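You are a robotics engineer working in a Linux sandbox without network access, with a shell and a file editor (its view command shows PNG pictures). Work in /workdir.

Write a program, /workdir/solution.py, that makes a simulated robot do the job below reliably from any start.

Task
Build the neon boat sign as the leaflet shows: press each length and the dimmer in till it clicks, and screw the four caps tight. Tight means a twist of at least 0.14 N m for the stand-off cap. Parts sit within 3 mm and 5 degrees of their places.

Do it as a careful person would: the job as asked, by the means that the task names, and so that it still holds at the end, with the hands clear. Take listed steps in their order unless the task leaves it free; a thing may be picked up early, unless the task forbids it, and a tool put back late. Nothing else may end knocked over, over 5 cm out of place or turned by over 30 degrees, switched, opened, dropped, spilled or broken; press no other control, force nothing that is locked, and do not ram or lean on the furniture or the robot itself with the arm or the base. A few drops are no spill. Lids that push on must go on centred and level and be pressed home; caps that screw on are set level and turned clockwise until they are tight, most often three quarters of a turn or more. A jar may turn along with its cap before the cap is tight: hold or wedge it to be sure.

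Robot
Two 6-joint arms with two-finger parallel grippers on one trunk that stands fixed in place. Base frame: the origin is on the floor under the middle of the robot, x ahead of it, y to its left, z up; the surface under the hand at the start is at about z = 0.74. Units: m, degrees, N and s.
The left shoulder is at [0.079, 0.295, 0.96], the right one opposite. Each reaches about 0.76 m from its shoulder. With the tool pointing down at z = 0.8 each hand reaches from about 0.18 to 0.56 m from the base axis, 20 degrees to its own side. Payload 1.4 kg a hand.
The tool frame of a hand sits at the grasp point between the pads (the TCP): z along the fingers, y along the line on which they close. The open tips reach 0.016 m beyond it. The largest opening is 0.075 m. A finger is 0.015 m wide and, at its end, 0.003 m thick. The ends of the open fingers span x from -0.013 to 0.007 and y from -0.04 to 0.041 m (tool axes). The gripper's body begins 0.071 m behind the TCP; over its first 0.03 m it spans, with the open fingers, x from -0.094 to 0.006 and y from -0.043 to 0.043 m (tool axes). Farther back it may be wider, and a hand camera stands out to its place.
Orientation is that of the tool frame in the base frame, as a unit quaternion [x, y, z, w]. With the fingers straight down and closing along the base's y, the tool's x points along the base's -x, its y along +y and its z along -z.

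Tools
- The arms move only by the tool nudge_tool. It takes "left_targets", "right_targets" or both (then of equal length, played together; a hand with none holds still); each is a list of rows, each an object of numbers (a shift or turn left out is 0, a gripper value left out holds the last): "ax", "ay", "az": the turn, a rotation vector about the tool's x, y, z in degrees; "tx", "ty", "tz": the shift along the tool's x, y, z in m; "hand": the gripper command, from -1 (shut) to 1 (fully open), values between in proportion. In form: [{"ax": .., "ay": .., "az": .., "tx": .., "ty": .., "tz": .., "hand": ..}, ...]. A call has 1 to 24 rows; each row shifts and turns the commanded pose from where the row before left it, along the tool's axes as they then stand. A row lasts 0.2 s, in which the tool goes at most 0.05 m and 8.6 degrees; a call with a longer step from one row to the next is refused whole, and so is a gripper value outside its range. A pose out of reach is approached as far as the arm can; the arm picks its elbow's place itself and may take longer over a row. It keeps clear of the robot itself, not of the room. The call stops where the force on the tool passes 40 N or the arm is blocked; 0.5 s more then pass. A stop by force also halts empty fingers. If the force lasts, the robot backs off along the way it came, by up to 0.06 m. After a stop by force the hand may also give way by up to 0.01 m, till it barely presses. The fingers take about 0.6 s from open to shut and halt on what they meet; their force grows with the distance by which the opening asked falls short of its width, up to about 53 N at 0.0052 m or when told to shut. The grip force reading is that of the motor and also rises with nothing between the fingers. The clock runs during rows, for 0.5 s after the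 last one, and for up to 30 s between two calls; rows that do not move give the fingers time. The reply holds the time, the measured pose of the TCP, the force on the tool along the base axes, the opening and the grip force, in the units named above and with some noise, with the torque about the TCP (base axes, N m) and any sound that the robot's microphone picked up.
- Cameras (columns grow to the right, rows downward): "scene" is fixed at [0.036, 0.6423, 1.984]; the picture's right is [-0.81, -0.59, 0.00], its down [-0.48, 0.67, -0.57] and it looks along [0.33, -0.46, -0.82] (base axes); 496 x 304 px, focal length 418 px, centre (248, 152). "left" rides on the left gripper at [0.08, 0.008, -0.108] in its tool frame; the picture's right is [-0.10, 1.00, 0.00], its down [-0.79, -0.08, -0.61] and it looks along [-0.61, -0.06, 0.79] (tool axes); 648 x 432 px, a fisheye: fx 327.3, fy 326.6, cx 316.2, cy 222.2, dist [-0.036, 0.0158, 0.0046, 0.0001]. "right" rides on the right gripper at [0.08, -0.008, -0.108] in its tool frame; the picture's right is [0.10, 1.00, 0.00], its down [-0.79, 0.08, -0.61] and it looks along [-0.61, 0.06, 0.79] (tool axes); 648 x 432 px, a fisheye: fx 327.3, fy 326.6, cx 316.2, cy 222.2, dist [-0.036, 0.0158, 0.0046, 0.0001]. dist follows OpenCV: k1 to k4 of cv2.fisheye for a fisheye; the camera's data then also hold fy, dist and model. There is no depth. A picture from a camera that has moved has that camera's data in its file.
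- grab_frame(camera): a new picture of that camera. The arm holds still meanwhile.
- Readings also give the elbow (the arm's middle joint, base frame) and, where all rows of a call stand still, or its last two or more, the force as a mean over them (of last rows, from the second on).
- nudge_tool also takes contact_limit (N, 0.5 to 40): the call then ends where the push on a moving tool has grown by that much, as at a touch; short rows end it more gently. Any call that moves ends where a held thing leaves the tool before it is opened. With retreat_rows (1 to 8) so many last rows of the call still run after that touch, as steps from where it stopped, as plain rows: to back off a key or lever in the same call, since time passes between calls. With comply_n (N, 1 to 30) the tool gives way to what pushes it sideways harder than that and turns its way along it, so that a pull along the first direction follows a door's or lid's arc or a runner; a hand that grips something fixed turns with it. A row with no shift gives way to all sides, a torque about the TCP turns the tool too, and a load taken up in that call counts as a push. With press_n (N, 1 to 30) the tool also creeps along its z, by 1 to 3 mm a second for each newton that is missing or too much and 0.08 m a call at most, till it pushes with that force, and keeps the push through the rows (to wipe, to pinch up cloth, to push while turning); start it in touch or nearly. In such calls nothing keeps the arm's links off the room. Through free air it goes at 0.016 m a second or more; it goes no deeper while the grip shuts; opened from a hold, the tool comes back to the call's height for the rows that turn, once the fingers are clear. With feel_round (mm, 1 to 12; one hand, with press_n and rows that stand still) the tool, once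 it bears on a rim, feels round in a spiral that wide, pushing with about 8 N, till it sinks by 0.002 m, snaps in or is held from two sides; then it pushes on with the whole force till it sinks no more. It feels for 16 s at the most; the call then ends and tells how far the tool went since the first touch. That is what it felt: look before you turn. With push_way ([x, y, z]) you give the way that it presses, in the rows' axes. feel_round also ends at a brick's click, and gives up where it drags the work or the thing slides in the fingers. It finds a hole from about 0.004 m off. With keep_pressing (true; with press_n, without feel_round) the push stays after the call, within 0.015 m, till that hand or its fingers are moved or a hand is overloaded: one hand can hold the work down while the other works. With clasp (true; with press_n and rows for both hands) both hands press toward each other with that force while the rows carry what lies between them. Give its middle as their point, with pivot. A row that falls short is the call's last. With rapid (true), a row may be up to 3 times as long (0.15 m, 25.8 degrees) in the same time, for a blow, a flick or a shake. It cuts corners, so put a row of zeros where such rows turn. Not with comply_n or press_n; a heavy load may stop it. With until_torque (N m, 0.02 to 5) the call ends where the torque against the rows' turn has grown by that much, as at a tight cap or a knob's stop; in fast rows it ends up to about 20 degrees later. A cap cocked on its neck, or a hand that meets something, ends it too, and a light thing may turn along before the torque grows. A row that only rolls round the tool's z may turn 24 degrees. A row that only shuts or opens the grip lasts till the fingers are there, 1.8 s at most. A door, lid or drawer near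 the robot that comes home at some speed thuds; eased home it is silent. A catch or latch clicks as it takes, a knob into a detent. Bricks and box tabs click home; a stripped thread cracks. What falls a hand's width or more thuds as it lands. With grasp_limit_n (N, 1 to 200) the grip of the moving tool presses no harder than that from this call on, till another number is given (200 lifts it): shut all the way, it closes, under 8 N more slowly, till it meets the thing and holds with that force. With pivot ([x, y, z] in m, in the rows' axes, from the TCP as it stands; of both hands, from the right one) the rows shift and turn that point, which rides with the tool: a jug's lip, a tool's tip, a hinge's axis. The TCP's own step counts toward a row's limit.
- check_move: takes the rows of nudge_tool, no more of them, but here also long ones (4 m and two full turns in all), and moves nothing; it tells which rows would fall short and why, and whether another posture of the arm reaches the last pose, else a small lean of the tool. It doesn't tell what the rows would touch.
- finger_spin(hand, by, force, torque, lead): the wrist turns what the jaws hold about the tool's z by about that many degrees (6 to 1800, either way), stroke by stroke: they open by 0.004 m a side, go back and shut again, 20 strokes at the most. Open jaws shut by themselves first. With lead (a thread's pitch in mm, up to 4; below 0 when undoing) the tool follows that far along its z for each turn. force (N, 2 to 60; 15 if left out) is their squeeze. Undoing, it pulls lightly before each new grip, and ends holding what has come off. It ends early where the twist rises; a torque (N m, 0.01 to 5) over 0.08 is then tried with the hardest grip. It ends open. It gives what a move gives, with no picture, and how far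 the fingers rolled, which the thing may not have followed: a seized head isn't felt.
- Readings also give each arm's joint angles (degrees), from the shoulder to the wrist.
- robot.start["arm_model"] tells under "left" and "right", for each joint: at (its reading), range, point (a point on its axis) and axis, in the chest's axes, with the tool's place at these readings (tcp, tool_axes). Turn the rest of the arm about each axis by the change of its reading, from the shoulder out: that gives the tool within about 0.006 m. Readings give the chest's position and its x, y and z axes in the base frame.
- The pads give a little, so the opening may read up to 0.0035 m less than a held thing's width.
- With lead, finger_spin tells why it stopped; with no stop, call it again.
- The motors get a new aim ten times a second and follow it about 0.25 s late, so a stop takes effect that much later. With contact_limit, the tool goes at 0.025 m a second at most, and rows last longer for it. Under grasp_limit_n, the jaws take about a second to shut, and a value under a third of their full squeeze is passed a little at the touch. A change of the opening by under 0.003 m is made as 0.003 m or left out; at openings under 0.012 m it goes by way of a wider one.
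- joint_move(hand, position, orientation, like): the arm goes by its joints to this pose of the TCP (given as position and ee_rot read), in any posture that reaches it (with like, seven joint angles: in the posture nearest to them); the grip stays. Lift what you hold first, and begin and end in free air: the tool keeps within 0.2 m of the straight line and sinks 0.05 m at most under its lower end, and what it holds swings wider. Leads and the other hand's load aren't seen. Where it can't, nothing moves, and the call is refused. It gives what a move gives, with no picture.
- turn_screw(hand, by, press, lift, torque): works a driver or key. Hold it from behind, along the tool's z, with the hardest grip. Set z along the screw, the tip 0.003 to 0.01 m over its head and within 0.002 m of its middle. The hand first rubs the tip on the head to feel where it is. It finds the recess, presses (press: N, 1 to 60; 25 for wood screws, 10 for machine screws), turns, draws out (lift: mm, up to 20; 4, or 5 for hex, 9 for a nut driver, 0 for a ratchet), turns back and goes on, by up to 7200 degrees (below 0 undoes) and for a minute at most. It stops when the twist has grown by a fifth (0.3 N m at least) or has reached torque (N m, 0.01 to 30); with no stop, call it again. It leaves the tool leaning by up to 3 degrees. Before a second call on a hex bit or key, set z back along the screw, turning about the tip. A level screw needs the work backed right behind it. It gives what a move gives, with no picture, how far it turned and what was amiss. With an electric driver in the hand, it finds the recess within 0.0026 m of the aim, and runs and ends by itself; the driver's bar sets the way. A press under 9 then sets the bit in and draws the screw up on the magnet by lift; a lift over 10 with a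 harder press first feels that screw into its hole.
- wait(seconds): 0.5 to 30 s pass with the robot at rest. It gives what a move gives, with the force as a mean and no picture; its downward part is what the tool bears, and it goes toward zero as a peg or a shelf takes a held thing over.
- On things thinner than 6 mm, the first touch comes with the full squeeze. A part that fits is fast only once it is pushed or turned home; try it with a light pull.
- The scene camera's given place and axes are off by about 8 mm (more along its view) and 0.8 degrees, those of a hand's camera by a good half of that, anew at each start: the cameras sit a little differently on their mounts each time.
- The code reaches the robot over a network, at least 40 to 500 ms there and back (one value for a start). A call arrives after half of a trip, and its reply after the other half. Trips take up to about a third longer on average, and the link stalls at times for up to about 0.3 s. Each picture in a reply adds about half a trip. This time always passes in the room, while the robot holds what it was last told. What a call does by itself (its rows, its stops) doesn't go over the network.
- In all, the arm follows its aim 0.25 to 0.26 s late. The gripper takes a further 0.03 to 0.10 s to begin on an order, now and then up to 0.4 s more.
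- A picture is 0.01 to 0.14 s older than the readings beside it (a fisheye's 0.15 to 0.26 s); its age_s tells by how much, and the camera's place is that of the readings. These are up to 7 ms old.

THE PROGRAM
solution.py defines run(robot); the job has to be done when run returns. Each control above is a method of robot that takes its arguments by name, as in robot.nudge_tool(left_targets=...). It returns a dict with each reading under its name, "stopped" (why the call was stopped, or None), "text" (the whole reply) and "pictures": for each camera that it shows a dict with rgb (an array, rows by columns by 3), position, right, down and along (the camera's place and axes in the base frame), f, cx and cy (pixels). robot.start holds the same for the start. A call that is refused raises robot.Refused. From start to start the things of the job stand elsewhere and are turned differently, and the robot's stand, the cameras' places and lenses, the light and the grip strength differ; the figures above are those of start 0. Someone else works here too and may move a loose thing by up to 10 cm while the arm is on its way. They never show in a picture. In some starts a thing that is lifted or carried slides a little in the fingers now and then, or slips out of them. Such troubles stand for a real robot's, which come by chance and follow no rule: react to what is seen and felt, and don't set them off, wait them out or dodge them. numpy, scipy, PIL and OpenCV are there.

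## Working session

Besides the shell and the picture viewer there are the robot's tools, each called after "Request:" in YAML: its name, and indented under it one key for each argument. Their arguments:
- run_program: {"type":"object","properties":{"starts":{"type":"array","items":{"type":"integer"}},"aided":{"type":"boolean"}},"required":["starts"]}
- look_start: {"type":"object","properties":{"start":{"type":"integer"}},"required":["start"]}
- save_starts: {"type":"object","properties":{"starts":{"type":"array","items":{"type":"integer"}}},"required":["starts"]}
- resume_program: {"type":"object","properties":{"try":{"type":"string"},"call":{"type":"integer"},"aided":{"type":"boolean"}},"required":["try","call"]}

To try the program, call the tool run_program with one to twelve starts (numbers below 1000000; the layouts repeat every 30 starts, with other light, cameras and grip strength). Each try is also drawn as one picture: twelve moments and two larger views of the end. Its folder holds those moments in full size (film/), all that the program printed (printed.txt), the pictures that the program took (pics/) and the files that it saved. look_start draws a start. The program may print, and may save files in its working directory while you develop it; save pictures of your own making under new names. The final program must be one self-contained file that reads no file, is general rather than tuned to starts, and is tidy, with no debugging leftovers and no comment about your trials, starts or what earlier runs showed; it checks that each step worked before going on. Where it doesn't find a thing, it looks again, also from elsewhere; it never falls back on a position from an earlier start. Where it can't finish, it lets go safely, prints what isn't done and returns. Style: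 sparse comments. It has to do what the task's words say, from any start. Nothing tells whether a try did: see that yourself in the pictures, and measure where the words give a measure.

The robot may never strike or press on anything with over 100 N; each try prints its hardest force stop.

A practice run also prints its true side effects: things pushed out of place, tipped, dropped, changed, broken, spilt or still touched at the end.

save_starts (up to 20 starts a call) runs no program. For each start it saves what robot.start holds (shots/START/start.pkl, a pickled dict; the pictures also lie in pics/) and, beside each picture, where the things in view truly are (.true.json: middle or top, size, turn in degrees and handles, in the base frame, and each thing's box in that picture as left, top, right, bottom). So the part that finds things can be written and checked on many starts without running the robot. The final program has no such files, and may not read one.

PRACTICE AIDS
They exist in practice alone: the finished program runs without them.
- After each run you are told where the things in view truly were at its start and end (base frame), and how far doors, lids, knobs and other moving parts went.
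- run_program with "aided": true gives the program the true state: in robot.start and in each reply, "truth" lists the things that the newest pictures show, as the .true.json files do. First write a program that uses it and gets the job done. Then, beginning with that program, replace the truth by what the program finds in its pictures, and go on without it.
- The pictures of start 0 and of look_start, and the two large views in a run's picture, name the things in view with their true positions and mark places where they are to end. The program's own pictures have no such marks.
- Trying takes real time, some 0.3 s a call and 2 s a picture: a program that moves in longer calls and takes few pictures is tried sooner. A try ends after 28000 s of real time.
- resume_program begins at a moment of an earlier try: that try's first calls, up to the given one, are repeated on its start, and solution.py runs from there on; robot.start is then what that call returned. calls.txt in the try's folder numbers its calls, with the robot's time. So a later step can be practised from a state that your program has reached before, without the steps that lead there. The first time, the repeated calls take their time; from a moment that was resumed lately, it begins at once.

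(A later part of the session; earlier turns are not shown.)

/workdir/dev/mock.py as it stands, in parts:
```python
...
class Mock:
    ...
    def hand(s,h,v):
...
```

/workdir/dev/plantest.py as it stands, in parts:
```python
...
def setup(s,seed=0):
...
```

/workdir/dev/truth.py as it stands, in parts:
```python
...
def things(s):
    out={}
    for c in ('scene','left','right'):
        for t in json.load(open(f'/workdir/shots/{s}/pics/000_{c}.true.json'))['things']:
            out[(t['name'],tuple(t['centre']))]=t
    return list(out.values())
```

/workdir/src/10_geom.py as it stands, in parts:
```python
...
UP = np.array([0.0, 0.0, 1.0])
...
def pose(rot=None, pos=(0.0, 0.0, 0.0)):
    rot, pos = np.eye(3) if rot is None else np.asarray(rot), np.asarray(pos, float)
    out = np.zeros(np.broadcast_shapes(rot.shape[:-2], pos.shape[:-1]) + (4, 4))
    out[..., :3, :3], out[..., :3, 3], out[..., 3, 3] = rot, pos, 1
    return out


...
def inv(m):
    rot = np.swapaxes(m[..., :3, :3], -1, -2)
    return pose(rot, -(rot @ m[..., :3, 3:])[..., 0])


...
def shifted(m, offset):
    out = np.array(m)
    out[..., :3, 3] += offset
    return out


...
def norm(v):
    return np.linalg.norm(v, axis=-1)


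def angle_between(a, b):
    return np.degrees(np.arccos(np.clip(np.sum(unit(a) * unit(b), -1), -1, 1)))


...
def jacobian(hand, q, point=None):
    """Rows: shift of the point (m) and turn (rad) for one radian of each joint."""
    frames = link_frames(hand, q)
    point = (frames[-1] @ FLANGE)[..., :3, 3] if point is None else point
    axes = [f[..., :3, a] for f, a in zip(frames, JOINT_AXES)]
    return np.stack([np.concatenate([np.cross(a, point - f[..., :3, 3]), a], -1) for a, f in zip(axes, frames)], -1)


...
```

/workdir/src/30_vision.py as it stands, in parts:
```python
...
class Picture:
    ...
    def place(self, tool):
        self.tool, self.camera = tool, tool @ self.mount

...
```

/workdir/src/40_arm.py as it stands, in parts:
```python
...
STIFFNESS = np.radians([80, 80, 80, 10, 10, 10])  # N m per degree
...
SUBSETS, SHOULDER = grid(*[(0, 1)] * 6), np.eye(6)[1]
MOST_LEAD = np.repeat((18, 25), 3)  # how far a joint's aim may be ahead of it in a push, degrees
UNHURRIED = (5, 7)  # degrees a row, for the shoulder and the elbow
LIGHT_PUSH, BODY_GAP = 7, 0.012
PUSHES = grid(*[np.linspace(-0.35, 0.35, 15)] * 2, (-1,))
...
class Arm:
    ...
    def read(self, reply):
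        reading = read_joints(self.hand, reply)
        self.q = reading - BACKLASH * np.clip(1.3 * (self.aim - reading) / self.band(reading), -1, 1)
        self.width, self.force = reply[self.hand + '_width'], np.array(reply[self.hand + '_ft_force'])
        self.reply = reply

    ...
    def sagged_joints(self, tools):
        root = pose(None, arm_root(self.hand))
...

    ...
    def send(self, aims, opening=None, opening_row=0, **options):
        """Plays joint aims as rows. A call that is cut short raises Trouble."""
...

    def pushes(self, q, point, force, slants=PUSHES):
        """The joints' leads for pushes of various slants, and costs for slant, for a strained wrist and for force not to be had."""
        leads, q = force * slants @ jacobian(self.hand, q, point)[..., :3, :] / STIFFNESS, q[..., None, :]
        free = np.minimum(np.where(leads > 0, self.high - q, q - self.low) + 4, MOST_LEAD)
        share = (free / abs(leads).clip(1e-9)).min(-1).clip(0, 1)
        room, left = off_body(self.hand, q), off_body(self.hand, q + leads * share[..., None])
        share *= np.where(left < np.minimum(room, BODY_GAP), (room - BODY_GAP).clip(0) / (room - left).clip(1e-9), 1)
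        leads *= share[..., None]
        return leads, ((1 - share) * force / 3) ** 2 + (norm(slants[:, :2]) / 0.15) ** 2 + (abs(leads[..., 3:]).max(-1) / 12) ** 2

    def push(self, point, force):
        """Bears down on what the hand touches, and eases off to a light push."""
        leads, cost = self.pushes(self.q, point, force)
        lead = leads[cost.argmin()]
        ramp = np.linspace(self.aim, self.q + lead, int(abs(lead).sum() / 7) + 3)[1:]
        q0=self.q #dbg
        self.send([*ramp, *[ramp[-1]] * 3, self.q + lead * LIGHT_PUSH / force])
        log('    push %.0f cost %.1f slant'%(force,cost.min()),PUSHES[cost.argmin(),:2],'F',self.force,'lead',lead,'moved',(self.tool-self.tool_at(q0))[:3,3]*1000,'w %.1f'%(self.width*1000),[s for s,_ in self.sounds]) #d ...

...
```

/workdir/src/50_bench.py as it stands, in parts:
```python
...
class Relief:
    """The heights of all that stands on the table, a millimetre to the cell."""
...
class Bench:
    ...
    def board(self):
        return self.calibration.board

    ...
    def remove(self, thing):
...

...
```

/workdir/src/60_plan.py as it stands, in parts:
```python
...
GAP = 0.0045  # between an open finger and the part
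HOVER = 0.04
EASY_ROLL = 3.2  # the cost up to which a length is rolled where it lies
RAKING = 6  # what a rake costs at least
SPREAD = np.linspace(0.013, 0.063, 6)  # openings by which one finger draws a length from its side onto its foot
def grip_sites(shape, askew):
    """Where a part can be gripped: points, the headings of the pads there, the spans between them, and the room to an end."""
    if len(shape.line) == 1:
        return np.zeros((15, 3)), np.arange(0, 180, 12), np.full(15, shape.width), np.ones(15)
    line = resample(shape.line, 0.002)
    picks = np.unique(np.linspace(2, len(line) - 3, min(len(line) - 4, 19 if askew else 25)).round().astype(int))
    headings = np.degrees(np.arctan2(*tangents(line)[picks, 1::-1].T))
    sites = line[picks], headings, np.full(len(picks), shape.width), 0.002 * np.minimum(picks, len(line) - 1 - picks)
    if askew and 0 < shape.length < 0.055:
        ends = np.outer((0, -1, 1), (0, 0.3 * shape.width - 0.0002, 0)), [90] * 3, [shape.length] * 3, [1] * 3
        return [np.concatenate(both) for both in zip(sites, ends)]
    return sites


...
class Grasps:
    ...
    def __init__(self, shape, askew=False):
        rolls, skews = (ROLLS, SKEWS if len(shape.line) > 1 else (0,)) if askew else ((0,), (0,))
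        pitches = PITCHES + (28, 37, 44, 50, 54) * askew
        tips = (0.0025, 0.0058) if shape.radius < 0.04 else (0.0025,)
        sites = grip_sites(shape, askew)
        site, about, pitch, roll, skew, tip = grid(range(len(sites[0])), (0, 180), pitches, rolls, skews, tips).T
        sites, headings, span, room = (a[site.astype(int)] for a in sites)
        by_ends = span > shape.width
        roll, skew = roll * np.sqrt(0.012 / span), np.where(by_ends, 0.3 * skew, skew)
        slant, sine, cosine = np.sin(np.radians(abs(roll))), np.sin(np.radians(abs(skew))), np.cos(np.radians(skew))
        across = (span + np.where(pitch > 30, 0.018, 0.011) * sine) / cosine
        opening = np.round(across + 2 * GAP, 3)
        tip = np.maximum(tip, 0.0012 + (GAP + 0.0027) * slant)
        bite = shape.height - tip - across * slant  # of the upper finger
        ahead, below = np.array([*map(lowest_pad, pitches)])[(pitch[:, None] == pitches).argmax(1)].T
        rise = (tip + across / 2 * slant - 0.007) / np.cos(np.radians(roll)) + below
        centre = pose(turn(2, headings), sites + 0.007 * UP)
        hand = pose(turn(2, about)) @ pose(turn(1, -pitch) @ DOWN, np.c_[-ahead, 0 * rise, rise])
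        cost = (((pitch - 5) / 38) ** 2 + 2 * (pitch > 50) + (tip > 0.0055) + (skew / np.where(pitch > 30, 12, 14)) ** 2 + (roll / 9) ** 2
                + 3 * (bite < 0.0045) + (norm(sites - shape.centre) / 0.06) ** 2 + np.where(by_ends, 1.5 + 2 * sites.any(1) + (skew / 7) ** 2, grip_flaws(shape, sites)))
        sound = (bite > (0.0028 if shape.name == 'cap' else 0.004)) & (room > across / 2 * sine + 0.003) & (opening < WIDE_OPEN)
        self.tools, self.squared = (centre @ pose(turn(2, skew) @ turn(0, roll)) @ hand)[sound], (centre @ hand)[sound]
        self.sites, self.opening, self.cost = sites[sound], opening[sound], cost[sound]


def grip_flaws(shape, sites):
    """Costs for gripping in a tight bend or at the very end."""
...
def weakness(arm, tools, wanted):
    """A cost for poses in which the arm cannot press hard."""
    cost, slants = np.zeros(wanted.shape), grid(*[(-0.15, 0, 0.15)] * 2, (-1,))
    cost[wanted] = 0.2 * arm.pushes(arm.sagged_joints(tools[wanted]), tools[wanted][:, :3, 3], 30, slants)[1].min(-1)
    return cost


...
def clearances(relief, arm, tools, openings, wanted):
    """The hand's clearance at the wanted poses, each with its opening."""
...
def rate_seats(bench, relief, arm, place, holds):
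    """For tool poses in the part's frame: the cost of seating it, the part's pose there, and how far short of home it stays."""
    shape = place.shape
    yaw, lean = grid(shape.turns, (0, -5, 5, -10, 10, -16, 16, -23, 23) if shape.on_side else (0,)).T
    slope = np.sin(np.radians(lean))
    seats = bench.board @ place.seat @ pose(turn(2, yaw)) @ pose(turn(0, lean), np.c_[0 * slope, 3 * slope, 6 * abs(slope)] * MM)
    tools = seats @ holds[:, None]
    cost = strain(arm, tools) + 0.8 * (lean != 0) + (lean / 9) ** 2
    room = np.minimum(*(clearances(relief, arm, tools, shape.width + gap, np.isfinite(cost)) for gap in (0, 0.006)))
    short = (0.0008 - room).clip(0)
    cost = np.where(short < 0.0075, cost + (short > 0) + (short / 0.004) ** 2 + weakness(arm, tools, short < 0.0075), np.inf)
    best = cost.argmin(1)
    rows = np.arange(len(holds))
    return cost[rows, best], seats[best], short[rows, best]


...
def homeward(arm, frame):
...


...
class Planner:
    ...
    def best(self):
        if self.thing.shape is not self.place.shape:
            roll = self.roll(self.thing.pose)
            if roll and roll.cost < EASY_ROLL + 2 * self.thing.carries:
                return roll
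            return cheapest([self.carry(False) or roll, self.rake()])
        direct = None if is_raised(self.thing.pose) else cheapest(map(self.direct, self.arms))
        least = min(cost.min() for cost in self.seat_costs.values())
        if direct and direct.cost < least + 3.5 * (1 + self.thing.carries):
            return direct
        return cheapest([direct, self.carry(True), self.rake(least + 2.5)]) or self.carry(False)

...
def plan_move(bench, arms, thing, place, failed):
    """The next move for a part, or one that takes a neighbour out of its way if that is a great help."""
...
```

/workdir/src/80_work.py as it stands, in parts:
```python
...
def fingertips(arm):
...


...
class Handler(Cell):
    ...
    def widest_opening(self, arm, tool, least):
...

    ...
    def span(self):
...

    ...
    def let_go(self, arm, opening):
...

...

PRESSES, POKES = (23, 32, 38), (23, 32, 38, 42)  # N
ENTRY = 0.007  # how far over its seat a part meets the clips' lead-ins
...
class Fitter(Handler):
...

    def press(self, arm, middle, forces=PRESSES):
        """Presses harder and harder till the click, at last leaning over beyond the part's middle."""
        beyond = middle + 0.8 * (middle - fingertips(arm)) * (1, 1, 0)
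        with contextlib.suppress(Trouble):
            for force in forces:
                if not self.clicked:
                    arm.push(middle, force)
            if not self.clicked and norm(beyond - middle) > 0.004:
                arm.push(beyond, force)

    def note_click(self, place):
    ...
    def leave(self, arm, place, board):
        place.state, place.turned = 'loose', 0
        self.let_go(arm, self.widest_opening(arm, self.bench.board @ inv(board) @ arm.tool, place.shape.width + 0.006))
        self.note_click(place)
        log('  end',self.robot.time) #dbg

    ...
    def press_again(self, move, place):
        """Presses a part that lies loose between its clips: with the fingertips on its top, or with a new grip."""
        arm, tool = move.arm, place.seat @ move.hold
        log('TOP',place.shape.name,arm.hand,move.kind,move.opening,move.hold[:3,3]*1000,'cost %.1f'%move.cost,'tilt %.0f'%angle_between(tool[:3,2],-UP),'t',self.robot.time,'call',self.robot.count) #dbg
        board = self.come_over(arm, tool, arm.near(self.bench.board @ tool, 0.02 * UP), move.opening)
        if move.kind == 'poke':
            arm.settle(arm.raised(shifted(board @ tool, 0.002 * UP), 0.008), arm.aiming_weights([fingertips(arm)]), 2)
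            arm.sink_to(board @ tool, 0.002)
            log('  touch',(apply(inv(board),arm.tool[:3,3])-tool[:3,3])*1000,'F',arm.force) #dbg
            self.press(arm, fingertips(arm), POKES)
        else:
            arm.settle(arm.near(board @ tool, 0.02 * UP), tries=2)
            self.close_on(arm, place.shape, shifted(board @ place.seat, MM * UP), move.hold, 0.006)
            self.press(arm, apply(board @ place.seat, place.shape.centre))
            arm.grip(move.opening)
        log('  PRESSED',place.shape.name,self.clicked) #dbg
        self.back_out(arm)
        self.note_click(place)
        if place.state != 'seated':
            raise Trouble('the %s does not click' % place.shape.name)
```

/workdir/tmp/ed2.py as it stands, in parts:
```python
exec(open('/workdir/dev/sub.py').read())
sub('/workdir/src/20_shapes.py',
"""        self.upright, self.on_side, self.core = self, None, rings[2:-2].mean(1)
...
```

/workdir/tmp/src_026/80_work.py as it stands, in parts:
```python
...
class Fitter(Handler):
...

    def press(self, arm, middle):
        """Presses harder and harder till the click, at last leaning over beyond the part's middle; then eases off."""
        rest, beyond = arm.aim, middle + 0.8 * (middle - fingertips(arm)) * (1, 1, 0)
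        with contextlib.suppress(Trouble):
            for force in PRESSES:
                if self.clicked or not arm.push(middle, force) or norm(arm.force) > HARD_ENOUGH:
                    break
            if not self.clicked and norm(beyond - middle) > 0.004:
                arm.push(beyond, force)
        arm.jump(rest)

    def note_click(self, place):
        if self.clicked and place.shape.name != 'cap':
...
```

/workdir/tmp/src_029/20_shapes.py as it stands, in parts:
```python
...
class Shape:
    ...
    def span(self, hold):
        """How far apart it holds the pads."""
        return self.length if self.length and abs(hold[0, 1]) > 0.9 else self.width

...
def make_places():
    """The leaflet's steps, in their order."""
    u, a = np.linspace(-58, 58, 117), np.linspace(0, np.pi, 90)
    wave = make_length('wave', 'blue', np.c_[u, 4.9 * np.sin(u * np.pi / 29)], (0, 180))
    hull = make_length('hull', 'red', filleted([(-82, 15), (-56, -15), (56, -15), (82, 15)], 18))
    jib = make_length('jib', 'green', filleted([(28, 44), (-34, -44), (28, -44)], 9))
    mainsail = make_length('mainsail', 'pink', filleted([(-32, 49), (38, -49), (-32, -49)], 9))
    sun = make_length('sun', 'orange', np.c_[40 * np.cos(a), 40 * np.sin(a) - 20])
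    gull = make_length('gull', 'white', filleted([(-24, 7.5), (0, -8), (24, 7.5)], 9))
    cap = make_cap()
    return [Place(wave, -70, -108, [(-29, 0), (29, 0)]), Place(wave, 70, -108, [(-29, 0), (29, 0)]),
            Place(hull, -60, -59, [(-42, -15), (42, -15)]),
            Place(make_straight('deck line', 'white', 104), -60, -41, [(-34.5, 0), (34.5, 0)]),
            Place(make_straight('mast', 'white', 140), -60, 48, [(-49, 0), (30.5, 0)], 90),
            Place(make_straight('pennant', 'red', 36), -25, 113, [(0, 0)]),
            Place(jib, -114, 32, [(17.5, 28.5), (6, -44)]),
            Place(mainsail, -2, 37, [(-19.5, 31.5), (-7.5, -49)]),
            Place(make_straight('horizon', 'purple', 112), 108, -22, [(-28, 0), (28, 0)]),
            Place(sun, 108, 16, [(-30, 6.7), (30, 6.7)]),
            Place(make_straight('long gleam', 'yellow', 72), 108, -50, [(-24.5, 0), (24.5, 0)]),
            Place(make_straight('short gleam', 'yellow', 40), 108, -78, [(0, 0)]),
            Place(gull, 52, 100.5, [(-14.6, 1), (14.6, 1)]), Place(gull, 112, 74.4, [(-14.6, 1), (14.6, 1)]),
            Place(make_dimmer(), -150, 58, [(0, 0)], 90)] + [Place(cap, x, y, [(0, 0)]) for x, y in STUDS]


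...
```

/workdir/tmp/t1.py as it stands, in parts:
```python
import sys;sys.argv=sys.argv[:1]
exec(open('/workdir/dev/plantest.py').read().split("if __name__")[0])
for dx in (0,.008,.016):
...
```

```bash
cd /workdir; cp -r src tmp/src_030; cat dev/plantest.py; python3 - <<'E'
from dev.sub import sub
sub('/workdir/src/20_shapes.py',
"        return self.length if self.length and abs(hold[0, 1]) > 0.9 else self.width",
"        return np.where((self.length > 0) & (abs(hold[..., 0, 1]) > 0.9), self.length, self.width)[()]")
sub('/workdir/src/60_plan.py',
"""    if askew and 0 < shape.length < 0.055:
        ends = np.outer((0, -1, 1), (0, 0.3 * shape.width - 0.0002, 0)), [90] * 3, [shape.length] * 3, [1] * 3
        return [np.concatenate(both) for both in zip(sites, ends)]
""",
"""    if 0 < shape.length < (0.055 if askew else SHORT):
        ends = np.outer((0, -1, 1), (0, 0.3 * shape.width - 0.0002, 0)), [90] * 3, [shape.length] * 3, [1] * 3
        return [np.concatenate([across, lengthwise[:1 + 2 * askew]]) for across, lengthwise in zip(sites, ends)]
""",
"HOVER = 0.04\n","HOVER = 0.04\nSHORT = 0.045  # lengths up to this may be seated by their ends\n",
"        tip = np.maximum(tip, 0.0012 + (GAP + 0.0027) * slant)\n",
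"        high = tip > 0.0055\n        tip = np.maximum(tip + 0.002 * by_ends, 0.0012 + (GAP + 0.0027) * slant)\n",
"""        cost = (((pitch - 5) / 38) ** 2 + 2 * (pitch > 50) + (tip > 0.0055) + (skew / np.where(pitch > 30, 12, 14)) ** 2 + (roll / 9) ** 2
                + 3 * (bite < 0.0045) + (norm(sites - shape.centre) / 0.06) ** 2 + np.where(by_ends, 1.5 + 2 * sites.any(1) + (skew / 7) ** 2, grip_flaws(shape, sites)))
""",
"""        cost = (((pitch - 5) / 38) ** 2 + 2 * (pitch > 50) + high + (skew / np.where(pitch > 30, 12, 14)) ** 2 + (roll / 9) ** 2
                + 3 * (bite < 0.0045) + (norm(sites - shape.centre) / 0.06) ** 2)
        end_on = (by_ends.any() and not askew) * ((pitch - 20).clip(0) / 12) ** 2  # the camera then sees little of it
        cost += np.where(by_ends, BY_ENDS + 2 * sites.any(1) + (skew / 7) ** 2, grip_flaws(shape, sites) + end_on)
""",
"RAKING = 6 ","BY_ENDS = 0.5\nRAKING = 6 ",
"clearances(relief, arm, tools, shape.width + gap, np.isfinite(cost))","clearances(relief, arm, tools, shape.span(holds)[:, None] + gap, np.isfinite(cost))",
"arm.pushes(arm.sagged_joints(tools[wanted]), tools[wanted][:, :3, 3], 30, slants)","arm.pushes(arm.sagged_joints(tools[wanted]), tools[wanted][:, :3, 3], 30, STEADY_LEAD, slants)")
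sub('/workdir/src/40_arm.py',
"MOST_LEAD = np.repeat((18, 25), 3)  # how far a joint's aim may be ahead of it in a push, degrees",
"STEADY_LEAD, BRIEF_LEAD = np.repeat((10, 25), 3), np.repeat((17, 27), 3)  # how far a joint's aim may be ahead of it in a push, degrees",
"    def pushes(self, q, point, force, slants=PUSHES):","    def pushes(self, q, point, force, most, slants=PUSHES):",
"q - self.low) + 4, MOST_LEAD)","q - self.low) + 4, most)",
"""    def push(self, point, force):
        \"\"\"Bears down on what the hand touches, and eases off to a light push.\"\"\"
        leads, cost = self.pushes(self.q, point, force)
        lead = leads[cost.argmin()]
        ramp = np.linspace(self.aim, self.q + lead, int(abs(lead).sum() / 7) + 3)[1:]
        q0=self.q #dbg
        self.send([*ramp, *[ramp[-1]] * 3, self.q + lead * LIGHT_PUSH / force])
""",
"""    def steady_force(self, point):
        \"\"\"The hardest push that the shoulder can keep up.\"\"\"
        return STEADY_LEAD[1] * STIFFNESS[1] / abs(jacobian(self.hand, self.q, point)[2, 1])

    def push(self, point, force):
        \"\"\"Bears down on what the hand touches, briefly if it cannot keep that up, and eases off to a light push.\"\"\"
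        brief = force > self.steady_force(point)
        leads, cost = self.pushes(self.q, point, force, BRIEF_LEAD if brief else STEADY_LEAD)
        lead = leads[cost.argmin()]
        ramp = np.linspace(self.aim, self.q + lead, 2 if brief else int(abs(lead).sum() / 7) + 3)[1:]
        q0=self.q #dbg
        self.send([*ramp, *[ramp[-1]] * (0 if brief else 3), self.q + lead * LIGHT_PUSH / force])
""")
sub('/workdir/src/80_work.py',
"""    def press(self, arm, middle, forces=PRESSES):
        \"\"\"Presses harder and harder till the click, at last leaning over beyond the part's middle.\"\"\"
        beyond = middle + 0.8 * (middle - fingertips(arm)) * (1, 1, 0)
        with contextlib.suppress(Trouble):
            for force in forces:
                if not self.clicked:
                    arm.push(middle, force)
            if not self.clicked and norm(beyond - middle) > 0.004:
                arm.push(beyond, force)
""",
"""    def press(self, arm, middle):
        \"\"\"Presses a gripped part harder and harder till the click, at last leaning over beyond its middle.\"\"\"
        beyond, most = middle + 0.8 * (middle - fingertips(arm)) * (1, 1, 0), arm.steady_force(middle) - 0.2
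        pushes = [(middle, min(force, most)) for before, force in zip((0, *PRESSES), PRESSES) if before + 2 < most]
        self.push_till_click(arm, pushes + [(beyond, min(PRESSES[-1], most - 1))] * int(norm(beyond - middle) > 0.004))

    def push_till_click(self, arm, pushes):
        with contextlib.suppress(Trouble):
            for point, force in pushes:
                if not self.clicked:
                    arm.push(point, force)
""",
"            self.press(arm, fingertips(arm), POKES)\n",
"            first = min(POKES[0], arm.steady_force(fingertips(arm)) - 0.2)\n            self.push_till_click(arm, [(fingertips(arm), force) for force in (first, *POKES[1:])])\n",
"self.let_go(arm, self.widest_opening(arm, self.bench.board @ inv(board) @ arm.tool, place.shape.width + 0.006))",
"self.let_go(arm, self.widest_opening(arm, self.bench.board @ inv(board) @ arm.tool, self.span + 0.006))")
E
grep -n "\.push\|\.press(\|pushes(\|span" src/85_caps.py; cat src/85_caps.py
```

```text
exec(open('/workdir/dev/load.py').read());exec(open('/workdir/dev/truth.py').read())
import os
class R: pass
def setup(s,seed=0):
    r=R();r.start=pickle.load(open(f'/workdir/shots/{s}/start.pkl','rb'))
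    arms={h:Arm(r,h,[]) for h in SIDE};cal=Calibration(arms);th=things(s);b=[t for t in th if 'board' in t['name']][0]
    cal.board=flat_pose(*b['centre'][:2],BOARD_Z,b['yaw']);bench=Bench(cal);rng=np.random.default_rng(s+seed)
    sh={p.shape.name:p.shape for p in bench.places}
    for t in th:
        n=t['name'].replace('neon ','')
        if n not in sh: continue
        k=sh[n];yaw=t['yaw']+(90 if n in('mast','dimmer') else 0)
        if t['tilt']>45: k=k.on_side;pass
        mid=(k.points.max(0)+k.points.min(0))/2*[1,1,0]
        bench.things.append(Thing(k,flat_pose(*t['centre'][:2],TABLE_Z,yaw)@pose(None,-mid),.3))
    c=bench.cells;near=min(apply(t.pose,t.shape.points)[:,0].min() for t in bench.things)-.015
    near=min(near,apply(cal.board,grid((-.18,.18),(-.135,.135),(0,)))[:,0].min()-.02)
    leaf=(c[...,0]>b['centre'][0]+.24)&(abs(c[...,1]-b['centre'][1]-.03)<.17)&~bench.near_things(.03)
    bench.bare=(c[...,0]>near)&(abs(c[...,1]-b['centre'][1])<.62)&~leaf;bench.open=~leaf;bench.pale=leaf
    while sum(t.shape.name=='cap' for t in bench.things)<4:
        p=np.array([rng.uniform(near+.03,.72),rng.uniform(-.65,-.1),TABLE_Z])
        if norm(p[:2]-[.06,-.3])<.69 and bench.off_board(p)>.03 and min(norm(apply(t.pose,t.shape.line)-p).min() for t in bench.things)>.04 and not(p[0]>b['centre'][0]+.2 and abs(p[1]-b['centre'][1]-.03)<.2):
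            bench.things.append(Thing(sh['cap'],pose(None,p),.3))
    return bench,list(arms.values())
PRESS=os.environ.get('PRESS')
if __name__=='__main__':
  for s in map(int,sys.argv[1:]):
    bench,arms=setup(s);out=[];t0=time.time();n=0
    for place in bench.places:
        th=[t for t in bench.things if t.shape.upright is place.shape]
        th=min(th,key=lambda t:norm(t.pose[:3,3]-(bench.board@place.seat)[:3,3]));o=''
        for k in range(6):
            pl=Planner(bench,arms,th,place);m=pl.best();n+=1
            if m is None: o+='NONE' if any(np.isfinite(c).any() for c in pl.seat_costs.values()) else 'NOSEAT';break
            h=m.arm.hand[0]
            if m.kind=='seat' and place.shape.name=='cap':
                o+='%s%.0f:%d'%(h,m.cost,7.5*len(longest_stroke(pl.relief,m.arm,bench.board@place.seat,m.hold))-7.5);break
            if m.kind=='seat':
                c,seat,short=rate_seats(bench,pl.relief,m.arm,place,m.hold[None]);lean=angle_between(seat[0,:3,2],UP)
                o+='%s%.0f'%(h,m.cost)+('s'*int(short[0]>0))+('/%.0f'%lean if lean>1 else '');break
            if m.kind=='rake':
                a,b=th.pose@m.hold,th.pose@m.spot;d=(b-a)[:3,3];q=m.arm.sagged_joints(a)
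                o+='%sK%.0f[r%.0f d%.0f p%.0f j6 %.0f q3 %.0f off%.0f]>'%(h,m.cost,1000*norm(homeward(m.arm,th.pose)),1000*norm(d),angle_between(a[:3,2],-UP),q[5],q[2],1000*abs(apply(m.hold,(0,0,.016))[0]));th.pose=shifted(th.pose,d*(1-.005/norm(d)));continue
            o+=h+('R' if m.kind=='roll' else 'M')+('%.0f'%m.cost if m.cost>9 else '')+'>';th.pose=th.pose@pose(None,(0,.0135,0)) if m.kind=='roll' else m.spot
            if m.kind=='roll': th.shape=th.shape.upright
        else: o+='LOOP'
        bench.things.remove(th)
        if PRESS and place.shape.name!='cap':
            place.state='loose';f=[]
            for k in range(2):
                m=plan_press(bench,arms,place,f);f+=[m]*bool(m);o+='(%s%s%.0f/%.0f)'%(m.kind[0].upper(),m.arm.hand[0],m.cost,m.opening*1000) if m else '(-)'
        place.state='seated';out.append(place.shape.name[:4]+':'+o)
    print(s,n,'%.0fs'%(time.time()-t0),' '.join(out),flush=True)
# ---------------------------------------------------------------- screwing the caps tight

CAP_OPENING = 0.034
CAP_LIFT = 0.02  # takes the fingers over the cap and its neighbours
CAP_GRIP = 34  # so light that the fingers slip before a thread suffers
TIGHT = 0.17  # N m
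STROKE_STEP = 7.5
LEAST_TURN, USUAL_TURN, MOST_TURN = 900, 1040, 1700  # degrees that a cap takes from its stud's tip to tight
CAP_NUDGES = np.array([(-0.5, 0), (-0.5, 0), (-1.7, 0), (0.7, 0), (-0.5, 1), (-0.5, -1), (-2.9, 0), (1.9, 0),
                       (-1.7, -1.2), (0.7, 1.2), (-1.7, 1.2), (0.7, -1.2)]) * MM  # along and across the line of sight
ABOUT_CAP = np.diag(1 / np.r_[0.003, 0.003, 0.0025, np.radians([2, 2, 6])])


def longest_stroke(relief, arm, seat, hold):
    """A cap's poses along the longest clockwise turn that the hand can give it from this grip."""
    caps = seat @ pose(turn(2, -np.arange(0, 720, STROKE_STEP)))
    free = rate(relief, arm, caps @ hold, CAP_OPENING) < 3
    run = max(np.split(np.arange(len(free)), np.flatnonzero(~free)), key=len)[1:]
    return caps[run[max(len(run) - 20, 0) // 2:][:20]]


class CapFitter(Fitter):
    def set_on_stud(self, arm, place):
        """Lowers the held cap at one spot after another, till it drops over its stud."""
        board, seat, _ = self.bring(arm, place)
        for along, across in CAP_NUDGES:
            ray = line_of_sight(arm, board)
            aimed = shifted(seat, along * ray * (1, 1, 0) + across * np.cross(UP, ray))
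            board = self.line_up(arm, place, board, aimed)
            arm.sink_to(board @ seat @ self.grasp, 0.001)
            board, (off, *_) = self.gauge(arm, place, board, seat)
            log('  along %.1f across %.1f z %.1f slope %.2f'%(off[:2]@ray[:2]*1000,off@np.cross(UP,ray)*1000,off[2]*1000,ray[2])) #dbg
            if off[2] < STUD.height - 0.0027 and norm(off[:2]) < 0.006:
                return self.leave(arm, place, board)
            farther = np.clip((STUD.height - off[2]) / ray[2], -0.004, 0.004)  # it rests on the stud's tip, which tells its distance
            self.grasp = self.first_grasp = inv(shifted(arm.tool @ inv(self.grasp), farther * board[:3, :3] @ ray)) @ arm.tool
            arm.sink_to(self.hover(arm, board @ aimed), 0)
        raise Trouble('the cap does not go onto its stud')

    def choose_stroke(self, place):
        """An arm, and its poses on the board for a long stroke; a different one at each try."""
        relief, board, options = Relief(self.bench), self.bench.board, []
        for arm, (pitch, hold) in itertools.product(self.arms.values(), zip(PITCHES, grasps_for(place.shape).tools[::2])):
            tools = longest_stroke(relief, arm, board @ place.seat, hold) @ hold
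            if len(tools) > 3:
                options.append((40 / (len(tools) - 1) + (pitch / 45) ** 2 + strain(arm, tools).max() / 2, arm, inv(board) @ tools))
        if not options:
            raise Trouble('a cap is out of reach')
        _, arm, tools = sorted(options, key=lambda option: option[0])[(place.tries - 1) % min(len(options), 3)]
        return arm, tools

    def grip_cap(self, arm, place, tool):
        """Comes down around a cap that sits on its stud, and grips it."""
        for _ in range(3):
            arm.settle(arm.near(tool, CAP_LIFT * UP), ABOUT_CAP, 0.7, 3)
            above=arm.miss(arm.near(tool, CAP_LIFT * UP)) #dbg
            arm.ease(tool)
            miss=arm.miss(tool) #dbg
            if arm.miss(tool)[2] > -0.008:
                arm.settle(tool, ABOUT_CAP, 1, 2)
            log('  cap miss',above[:3]*1000,miss[:3]*1000,arm.miss(tool)[:3]*1000) #dbg
            if norm(arm.miss(tool)[:3]) < 0.007:
                break
        else:
            raise Trouble('the fingers do not get round the cap')
        arm.grip(0, grasp_limit_n=CAP_GRIP)
        if arm.width < 0.01 and place.turned < 100 and place.tries > 1:
            place.state, self.last_seen = 'empty', tool[:3, 3]
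            self.dropped.add(place.shape)
        if abs(arm.width - place.shape.width) > 0.003:
            raise Trouble('the fingers have missed the cap')

    def stroke(self, arm, axis, degrees):
        """Turns the gripped cap clockwise; gives how far it went, and whether the twist stopped it."""
        start, resisted = arm.tool, False
        spins = pose(turn(2, -np.arange(0, degrees + 1, STROKE_STEP)[1:]), -0.003 * UP)
        path = arm.joints(axis @ spins @ inv(axis) @ start)
        try:
            arm.glide(path[np.cumprod(~np.isnan(path[:, 0]), dtype=bool)], until_torque=TIGHT)
        except Trouble as stop:
            resisted = 'torque' in str(stop)
            if not resisted:
                raise
        return -yaw_of(arm.tool @ inv(start)), resisted

    def screw_tight(self, place):
        """Turns a cap stroke by stroke, till it resists the twist again and again."""
        arm, tools = self.choose_stroke(place)
        opening = min(self.widest_opening(arm, self.bench.board @ tool, CAP_OPENING) for tool in tools[::2])
        log('CAP',arm.hand,place.seat[:2,3],'stroke',(len(tools)-1)*STROKE_STEP,'tilt %.0f'%angle_between(tools[0,:3,2],-UP),'open',opening,'t',self.robot.time,'call',self.robot.count) #dbg
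        board, stops = self.come_over(arm, tools[0], arm.near(self.bench.board @ tools[0], CAP_LIFT * UP), opening), 0
        while True:
            hh=cap_height(self,board,place) #dbg
            self.grip_cap(arm, place, board @ tools[0])
            turned, resisted = self.stroke(arm, board @ place.seat, (len(tools) - 1) * STROKE_STEP)
            log('  stroke',round(turned),resisted,'sum %.0f'%place.turned,hh,'w %.1f'%(arm.width*1000),'M',arm.reply[arm.hand+'_moment'],'board',board[:2,3]*1000,'%.1f'%yaw_of(board),'t',self.robot.time) #dbg
            place.turned += turned
            arm.grip(opening)
            stops = resisted * (1 + stops * (turned < 35))
            if stops >= (2 if place.turned > USUAL_TURN else 4) or place.turned > MOST_TURN:
                break
            done = tools[:max(round(turned / STROKE_STEP), 1)]
            back = np.r_[[shifted(arm.tool, CAP_LIFT * part * UP) for part in (0.5, 1)], shifted(board @ done[:0:-2], CAP_LIFT * UP)]
            back = arm.joints(np.r_[back, [arm.near(board @ tools[0], CAP_LIFT * UP)]])
            arm.glide(back[~np.isnan(back[:, 0])])
            board = self.sight(arm, board)
        probe(self,arm,board,place,tools,opening) #dbg
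        self.back_out(arm)
        self.calibration.move_board(board)
        if not resisted or place.turned < LEAST_TURN * (place.tries < 3):
            place.turned = min(place.turned, LEAST_TURN)
            raise Trouble('the cap does not screw tight')
        place.state = 'seated'
```

```bash
cd /workdir; python3 - <<'E'
from dev.sub import sub
sub('/workdir/src/40_arm.py',"np.repeat((17, 27), 3)","np.repeat((19, 27), 3)","(0 if brief else 3)","(1 if brief else 3)")
sub('/workdir/src/80_work.py',
"PRESSES, POKES = (23, 32, 38), (23, 32, 38, 42)  # N","PRESSES = (23, 32, 38)  # N",
"""            first = min(POKES[0], arm.steady_force(fingertips(arm)) - 0.2)
            self.push_till_click(arm, [(fingertips(arm), force) for force in (first, *POKES[1:])])
""",
"""            forces = min(PRESSES[0], arm.steady_force(fingertips(arm)) - 0.2), PRESSES[-1] + 2 * min(place.tries - 1, 3)
            self.push_till_click(arm, [(fingertips(arm), force) for force in forces])
""")
E
cat > tmp/pt2.py <<'E'
exec(open('/workdir/dev/plantest.py').read().split("if __name__")[0])
for s in map(int,sys.argv[1:]):
    bench,arms=setup(s);out=[]
    for place in bench.places:
        th=[t for t in bench.things if t.shape.upright is place.shape]
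        th=min(th,key=lambda t:norm(t.pose[:3,3]-(bench.board@place.seat)[:3,3]));o=''
        for k in range(6*(place.shape.name in('pennant','short gleam'))):
            m=plan_move(bench,arms,th,place,[])
            if m is None: o+='NONE';break
            h=m.arm.hand[0]
            if m.kind=='seat':
                c,seat,short=rate_seats(bench,Relief(bench),m.arm,place,m.hold[None]);lean=angle_between(seat[0,:3,2],UP)
                o+='%s%.1f %s p%.0f short %.1f lean %.0f r %.2f q3 %.0f'%(h,m.cost,'ENDS' if place.shape.span(m.hold)>.02 else 'across',angle_between(m.hold[:3,2],-UP),short[0]*1000,lean,norm(homeward(m.arm,seat[0])),m.arm.sagged_joints(seat[0]@m.hold)[2]);break
            if m.kind=='rake':
                d=(th.pose@m.spot-th.pose@m.hold)[:3,3];o+=h+'K>';th.pose=shifted(th.pose,d*(1-.005/norm(d)));continue
            t=m.thing
            o+=h+('R' if m.kind=='roll' else 'M' if t is th else 'N')+'%.0f'%m.cost+'>';t.pose=t.pose@pose(None,(0,.0135,0)) if m.kind=='roll' else m.spot
            if m.kind=='roll': t.shape=t.shape.upright
            else: t.carries+=1
        bench.things.remove(th)
        place.state='seated'
        if o: out.append(place.shape.name[:4]+': %-60s'%o)
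        if place.shape.name=='short gleam': break
    print('%2d'%s,' '.join(out),flush=True)
E
(OMP_NUM_THREADS=1 python3 tmp/pt2.py $(seq 0 14) > tmp/a.txt 2>&1 & OMP_NUM_THREADS=1 python3 tmp/pt2.py $(seq 15 29) > tmp/b.txt 2>&1; wait); cat tmp/a.txt tmp/b.txt
```

```text
 0 penn: lM8>lR1>r8.4 across p33 short 0.0 lean 16 r 0.61 q3 -44      shor: lR0>l3.6 across p24 short 0.0 lean 5 r 0.58 q3 -41          
 1 penn: lM5>lR1>r3.7 ENDS p15 short 1.6 lean 0 r 0.37 q3 10          shor: lR1>l2.2 across p0 short 0.0 lean 0 r 0.46 q3 -27           
 2 penn: lR0>l4.8 ENDS p24 short 1.5 lean 5 r 0.57 q3 -35             shor: lR0>l1.6 across p12 short 0.0 lean 0 r 0.52 q3 -37          
 3 penn: lR0>lM5>r1.8 across p24 short 0.0 lean 0 r 0.48 q3 -19       shor: lR0>lM5>r1.8 across p0 short 0.0 lean 0 r 0.27 q3 42        
 4 penn: lR0>l6.1 ENDS p47 short 1.8 lean 0 r 0.64 q3 -38             shor: lR0>l3.7 across p24 short 0.0 lean 5 r 0.57 q3 -38          
 5 penn: lR0>l4.3 ENDS p33 short 1.7 lean 0 r 0.59 q3 -42             shor: lR0>l2.0 across p0 short 0.0 lean 0 r 0.36 q3 9             
 6 penn: lR0>l4.0 ENDS p33 short 1.7 lean 0 r 0.58 q3 -30             shor: lR2>l3.4 across p33 short 0.0 lean 0 r 0.52 q3 -3           
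 7 penn: lR0>l5.6 ENDS p47 short 1.8 lean 0 r 0.64 q3 -40             shor: lR0>l3.9 across p33 short 0.0 lean 0 r 0.58 q3 -33          
 8 penn: lR0>lM7>l4.5 ENDS p33 short 1.7 lean 0 r 0.58 q3 -42         shor: lR0>r1.6 across p12 short 0.0 lean 0 r 0.27 q3 42           
 9 penn: rM10>rR0>r1.8 across p24 short 0.0 lean 0 r 0.53 q3 -36      shor: lR0>l1.7 across p12 short 0.0 lean 0 r 0.53 q3 -40          
10 penn: lR1>lM7>r3.8 ENDS p33 short 1.7 lean 0 r 0.57 q3 -24         shor: lR0>lM5>r1.8 across p12 short 0.0 lean 0 r 0.36 q3 21       
11 penn: lR0>l5.4 ENDS p47 short 1.8 lean 0 r 0.64 q3 -35             shor: lR0>l2.9 across p24 short 0.0 lean 0 r 0.55 q3 -39          
12 penn: lR0>l6.7 across p15 short 2.3 lean 10 r 0.58 q3 -44          shor: lM4>lR0>l1.2 across p12 short 0.0 lean 0 r 0.49 q3 -30      
13 penn: lR0>l5.8 ENDS p47 short 1.8 lean 0 r 0.64 q3 -38             shor: rR0>r1.6 across p12 short 0.0 lean 0 r 0.38 q3 14           
14 penn: lR0>l5.5 across p24 short 0.0 lean 10 r 0.59 q3 -44          shor: lR0>r3.1 across p24 short 0.0 lean 0 r 0.31 q3 36           
15 penn: lR0>lM5>r1.8 across p24 short 0.0 lean 0 r 0.49 q3 -24       shor: lR0>l4.5 across p33 short 0.0 lean 0 r 0.62 q3 -44          
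16 penn: lR0>r3.9 ENDS p33 short 1.7 lean 0 r 0.58 q3 -26             shor: lR0>r4.6 ENDS p41 short 1.8 lean 0 r 0.38 q3 49             
17 penn: lR0>l5.6 ENDS p47 short 1.8 lean 0 r 0.64 q3 -40             shor: lR0>l3.8 across p33 short 0.0 lean 0 r 0.58 q3 -33          
18 penn: lR0>l2.1 across p24 short 0.0 lean 0 r 0.53 q3 -38           shor: lR0>l1.8 across p12 short 0.0 lean 0 r 0.51 q3 -32          
19 penn: lR0>lM6>r3.5 ENDS p24 short 1.7 lean 0 r 0.56 q3 -39         shor: lR0>lM5>r1.8 across p12 short 0.0 lean 0 r 0.35 q3 21       
20 penn: lR0>l1.7 across p24 short 0.0 lean 0 r 0.51 q3 -18           shor: lR0>l3.8 ENDS p24 short 1.7 lean 0 r 0.55 q3 -34            
21 penn: lR0>l1.7 across p12 short 0.0 lean 0 r 0.48 q3 -26           shor: lR0>l1.3 across p12 short 0.0 lean 0 r 0.40 q3 5            
22 penn: lM13>lR0>r4.2 ENDS p33 short 1.7 lean 0 r 0.59 q3 -31        shor: lR0>lM5>r1.8 across p12 short 0.0 lean 0 r 0.37 q3 15       
23 penn: lM3>lR0>l1.9 across p24 short 0.0 lean 0 r 0.53 q3 -39       shor: lR0>l1.5 across p24 short 0.0 lean 0 r 0.48 q3 -8           
24 penn: lR0>lM5>r1.8 across p24 short 0.0 lean 0 r 0.51 q3 -31       shor: lR1>lM5>r1.9 across p24 short 0.0 lean 0 r 0.29 q3 40       
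25 penn: lR0>l3.8 ENDS p33 short 1.7 lean 0 r 0.57 q3 -26             shor: lR0>l1.6 across p12 short 0.0 lean 0 r 0.51 q3 -32          
26 penn: rR0>r4.2 ENDS p33 short 1.7 lean 0 r 0.59 q3 -36             shor: lR0>lM5>r1.5 across p12 short 0.0 lean 0 r 0.37 q3 16       
27 penn: lR0>lM5>r2.2 across p24 short 0.0 lean 0 r 0.53 q3 -42       shor: lR0>l3.8 across p33 short 0.0 lean 0 r 0.60 q3 -37          
28 penn: lR1>l2.4 across p0 short 0.0 lean 0 r 0.42 q3 -10            shor: lR0>l1.5 across p12 short 0.0 lean 0 r 0.43 q3 2            
29 penn: lR1>l7.5 across p24 short 0.0 lean 16 r 0.60 q3 -45          shor: lR0>l1.8 across p24 short 0.0 lean 0 r 0.53 q3 -32          
```

```bash
cd /workdir; python3 - <<'E'
from dev.sub import sub
sub('/workdir/src/60_plan.py',"0.8 * (lean != 0) + (lean / 9) ** 2","0.8 * (lean != 0) + (lean / 6) ** 2","least + 3.5 * (1 + self.thing.carries)","least + 3 + 2 * self.thing.carries")
E
for s in 4 5 0 22; do grep -n "does not lie\|LOST\|checkpoint\|another side" runs/030_start$s/log.txt | head -24 | tr '\n' ';' | cut -c1-900; echo; done;  grep -v "^checkpoint" runs/030_start22/log.txt | sed -n '1,30p' | cut -c1-900;  grep -v "^checkpoint" runs/030_start0/log.txt | sed -n '/cost 17.9/,$p' | cut -c1-200 | head -60
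```

```text
4:checkpoint survey call 52 t 86.3;6:checkpoint c52 call 52 t 86.3;24:checkpoint c68 call 68 t 121.1;40:checkpoint c91 call 91 t 160.5;75:checkpoint c128 call 128 t 215.9;85:checkpoint c140 call 140 t 242.3;88:TROUBLE the pennant does not lie in its place ;89:checkpoint c145 call 145 t 252.8;93:LOST no pennant can be found within reach;94:checkpoint c151 call 151 t 269.0;123:checkpoint c208 call 208 t 405.7;143:checkpoint c231 call 231 t 438.7;147:TROUBLE the deck line does not lie where it was seen ;148:checkpoint c233 call 233 t 443.2;166:checkpoint c249 call 249 t 472.7;186:LOST rolled;187:LOST rolled;188:checkpoint c270 call 270 t 504.9;204:LOST rolled;205:checkpoint c283 call 283 t 530.4;221:LOST rolled;222:checkpoint c297 call 297 t 556.1;227:TROUBLE the short gleam does not lie where it was seen ;228:checkpoint c301 call 301 t 567.1;

4:checkpoint survey call 52 t 86.7;6:checkpoint c52 call 52 t 86.7;24:checkpoint c67 call 67 t 121.3;49:checkpoint c95 call 95 t 165.8;52:TROUBLE the pennant does not lie in its place ;53:checkpoint c99 call 99 t 177.8;57:LOST no pennant can be found within reach;58:checkpoint c105 call 105 t 192.5;75:LOST rolled;76:LOST rolled;77:LOST rolled;78:checkpoint c121 call 121 t 221.3;94:LOST rolled;95:checkpoint c136 call 136 t 246.6;110:TROUBLE the long gleam rests on another side than expected ;111:checkpoint c149 call 149 t 268.8;124:checkpoint c165 call 165 t 299.0;138:checkpoint c179 call 179 t 324.8;144:TROUBLE the long gleam does not lie where it was seen ;145:checkpoint c183 call 183 t 336.1;162:LOST rolled;163:checkpoint c200 call 200 t 368.7;179:checkpoint c215 call 215 t 396.1;

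4:checkpoint survey call 52 t 98.7;6:checkpoint c52 call 52 t 98.7;19:checkpoint c70 call 70 t 144.6;34:TROUBLE the pennant rests on another side than expected ;35:checkpoint c82 call 82 t 166.7;53:checkpoint c96 call 96 t 191.9;67:checkpoint c118 call 118 t 233.2;82:checkpoint c139 call 139 t 283.5;100:checkpoint c153 call 153 t 308.1;160:checkpoint c227 call 227 t 424.7;165:TROUBLE the pennant does not lie in its place ;166:checkpoint c233 call 233 t 440.8;173:TROUBLE the pennant rests on another side than expected ;174:checkpoint c239 call 239 t 459.4;181:LOST no pennant can be found within reach;182:checkpoint c249 call 249 t 490.5;198:LOST rolled;199:LOST rolled;200:checkpoint c262 call 262 t 520.1;205:LOST no pennant can be found within reach;206:checkpoint c270 call 270 t 544.6;222:LOST rolled;223:checkpoint c283 call 283 t 570.2;242:LOST rolled;

5:checkpoint survey call 46 t 84.5;7:checkpoint c46 call 46 t 84.5;14:LOST no pennant can be found within reach;15:LOST rolled;16:checkpoint c55 call 55 t 118.3;32:LOST rolled;33:checkpoint c68 call 68 t 143.2;37:LOST no pennant can be found within reach;38:LOST rolled;39:checkpoint c74 call 74 t 159.6;50:checkpoint c87 call 87 t 190.0;63:checkpoint c105 call 105 t 224.3;77:LOST rolled;78:checkpoint c122 call 122 t 263.1;94:LOST rolled;

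start 22
  UNSETTLED [ 0.1  -0.21  0.27 -0.39 -0.11  1.57]
mount left 256 0.6464646464646465 [0.24 0.58 0.3  0.14 0.14 0.19] [-3.34 -0.61 11.46  0.39  0.25 -0.1 ]
mount right 260 0.6565656565656566 [0.21 0.53 0.28 0.13 0.12 0.18] [-2.57 -0.34  1.09 -0.19 -0.12  0.09]
THINGS [('short gleam', [0.407, 0.327]), ('jib', [0.655, 0.333]), ('dimmer', [0.559, 0.264]), ('mast', [0.465, 0.334]), ('hull', [0.399, 0.186]), ('deck line', [0.463, 0.113]), ('mainsail', [0.548, 0.121]), ('pennant', [0.739, 0.147]), ('long gleam', [0.659, 0.155]), ('wave', [0.328, -0.461]), ('cap', [0.335, -0.591]), ('gull', [0.42, -0.711]), ('cap', [0.431, -0.61]), ('cap', [0.513, -0.574]), ('cap', [0.564, -0.447]), ('wave', [0.608, -0.604]), ('gull', [0.403, -0.554]), ('sun', [0.451, -0.453])]
  FOOT 20 eye [ 162.53 -131.18   77.62] [32.0, 2.1] False
  crease 0.14
  spot 20 pennant 33 1.00 sd 4.4 [ 0.74 -2.49 -0.82 -0.   -0.01  1.75]
  search 21 [0.74 0.15] [('pennant', array([0.74, 0.15, 0.74]))] [([0.739, 0.147, 0.746], -131.0, 90)]
  search 22 [0.74 0.15] [('pennant', array([0.74, 0.15, 0.74]))] [([0.739, 0.147, 0.746], -131.0, 90)]
  search 23 [0.74 0.15] [('pennant', array([0.74, 0.15, 0.74]))] [([0.739, 0.147, 0.746], -131.0, 90)]
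LOST no pennant can be found within reach
LOST rolled
  FOOT 24 eye [ -13.29 -133.62  149.  ] [18.2, 3.1] False
  crease 0.07
  spot 24 mast 81 1.00 sd 0.5 [-0.31 -1.18 -0.29 -0.    0.   -0.08]
MOVE mast left cost 0.4 roll None from [0.46 0.33 0.74] to [-0.06  0.05] hold [ 6.4  -0.71 28.75] tilt 8 t 124.5 call 57
  ROLLVAR 1 mast left pitch 0 roll -8
  overlook slant 25 tilt 0 back 0.09 cost 0.7
  ways [35.7, 5.4, 8.8]
  spot 25 mast 85 1.00 sd 0.4 [ 2.04  3.33 -1.67  0.    0.03  0.13]
  close 66 1.00 [0.1  0.71 0.69 0.04 0.03 0.  ] open 0.013 z -1.0
  touch miss [0.92 0.37 0.06] F [-3.7  0.2  7.2]
  drag miss [ 1.31 -6.43 -7.47] tip z -0.3 F [1.  0.5 8.8]
  overlook slant 27 tilt 0 back 0.07 cost 1.6
  ways [1.7, 19.2, 24.3]
  spot 27 mast 85 1.00 sd 0.4 [ 0.01 -2.43 -1.04  0.01  0.03 -0.43]
  ROLLED
LOST rolled
  search 28 [0.74 0.15] [('pennant', array([0.74, 0.15, 0.74]))] [([0.739, 0.147, 0.746], -131.0, 90)]
MOVE pennant left cost 17.9 carry [0.63 0.36] from [ 0.61 -0.04  0.77] to [-0.03  0.11] hold [-0.   -6.57 18.51] tilt 41 t 440.8 call 233
  overlook slant 48 tilt 15 back 0.12 cost 6.5
  UNSETTLED [-0.08  4.04 -3.45  0.71  0.34 -0.17]
  ADRIFT [-0.09  3.5  -3.8   0.06  0.34 -0.07]
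  ways [8.6, 11.8, 7.4]
  spot 73 pennant 31 0.97 sd 3.1 [  -2.27   -1.37    1.83    6.66    2.28 -178.08]
TROUBLE the pennant rests on another side than expected 
  FOOT 74 eye [-33.74 122.09 129.16] [27.7, 37.3] False
  crease 0.17
  spot 74 pennant 23 0.76 sd 2.5 [  -0.5     2.36   -0.33    0.47   -2.32 -179.75]
  search 75 [ 0.61 -0.03] [('pennant', array([ 0.61, -0.03,  0.77]))] [([0.607, -0.032, 0.78], 84.0, 16)]
  search 76 [ 0.61 -0.03] [('pennant', array([ 0.61, -0.03,  0.77]))] [([0.607, -0.032, 0.78], 84.0, 16)]
  search 77 [ 0.61 -0.03] [('pennant', array([ 0.61, -0.03,  0.77]))] [([0.607, -0.032, 0.78], 84.0, 16)]
LOST no pennant can be found within reach
  FOOT 78 eye [  -4.08 -119.64  138.39] [20.4, 5.3] False
  crease 0.03
  spot 78 deck line 68 1.00 sd 0.5 [ 0.55 -2.51 -0.96 -0.    0.    0.28]
MOVE deck line left cost 0.5 roll None from [0.46 0.21 0.74] to [-0.06 -0.04] hold [-6.4  -0.71 28.75] tilt 8 t 501.6 call 252
  ROLLVAR 0 deck line left pitch 0 roll 8
  overlook slant 23 tilt 0 back 0.09 cost 0.2
  ways [54.6, 6.3, 6.4]
  spot 79 deck line 67 1.00 sd 0.6 [-0.31  1.41 -2.88  0.01 -0.05 -0.34]
  close 55 1.00 [ 0.64  0.87  0.3  -0.07 -0.1   0.01] open 0.013 z -2.6
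  touch miss [-0.35  0.67  0.55] F [-4.  -0.3  5.9]
  drag miss [ -0.42 -12.14  -6.21] tip z 0.6 F [-4.4  0.5  7.1]
  overlook slant 23 tilt 0 back 0.09 cost 0.3
  ways [1.9, 18.7, 23.6]
  spot 81 deck line 67 1.00 sd 0.5 [ 0.43 -8.32 -2.28  0.01 -0.03 -1.01]
  ROLLED
LOST rolled
LOST rolled
  UNSETTLED [-0.11 -0.03  0.49 -0.4   0.22 -1.68]
  search 82 [ 0.61 -0.03] [('pennant', array([ 0.61, -0.03,  0.77]))] [([0.607, -0.032, 0.78], 84.0, 16)]
  search 83 [ 0.61 -0.03] [('pennant', array([ 0.61, -0.03,  0.77]))] [([0.607, -0.032, 0.78], 84.0, 16)]
  search 84 [ 0.61 -0.03] [('pennant', array([ 0.61, -0.03,  0.77]))] [([0.607, -0.032, 0.78], 84.0, 16)]
LOST no pennant can be found within reach
  FOOT 85 eye [ -14.72 -121.72  136.51] [3.6, 18.4] False
  crease 0.45
  spot 85 horizon 62 1.00 sd 2.0 [ -0.02  -0.04   0.22  -0.03   0.   179.96]
MOVE horizon right cost 0.2 roll None from [ 0.4  -0.59  0.74] to [ 0.11 -0.02] hold [-6.4  -0.71 28.75] tilt 8 t 550.8 call 272
  ROLLVAR 1 horizon right pitch 0 roll 8
  overlook slant 23 tilt 0 back 0.09 cost 0.1
  ways [32.6, 6.4, 11.1]
  spot 86 horizon 71 1.00 sd 0.4 [ 1.28 -2.32  0.18 -0.01  0.   -0.13]
  close 55 0.96 [-0.32  0.84 -0.51  0.01 -0.01 -0.06] open 0.013 z -0.3
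  touch miss [ 0.36 -0.38  0.02] F [-4.2  2.3  6.6]
  drag miss [ 2.69 -5.5  -7.48] tip z 0.1 F [ 0.4 -0.3  7.9]
  overlook slant 23 tilt 0 back 0.09 cost 0.1
  ways [14.0, 41.0, 39.6]
  spot 88 horizon 71 1.00 sd 0.4 [ 0.27 -2.07  0.82 -0.03  0.01 -0.92]
  ROLLED
LOST rolled
  FOOT 89 eye [ 85.54 121.79 100.11] [4.5, 23.9] False
  crease 0.34
  spot 89 long gleam 50 0.98 sd 1.2 [ 1.83  4.56 -2.32 -0.01 -0.08 -0.18]
MOVE long gleam left cost 1.1 roll None from [0.65 0.19 0.74] to [ 0.11 -0.05] hold [ 0.66  2.   30.34] tilt 29 t 579.4 call 286
  ROLLVAR 2 long gleam left pitch -24 roll 16
  overlook slant 41 tilt 8 back 0.09 cost 0.8
  ways [47.7, 8.8, 15.0]
  spot 90 long gleam 51 1.00 sd 1.3 [-0.98 -2.9  -1.11  0.   -0.04 -0.06]
```

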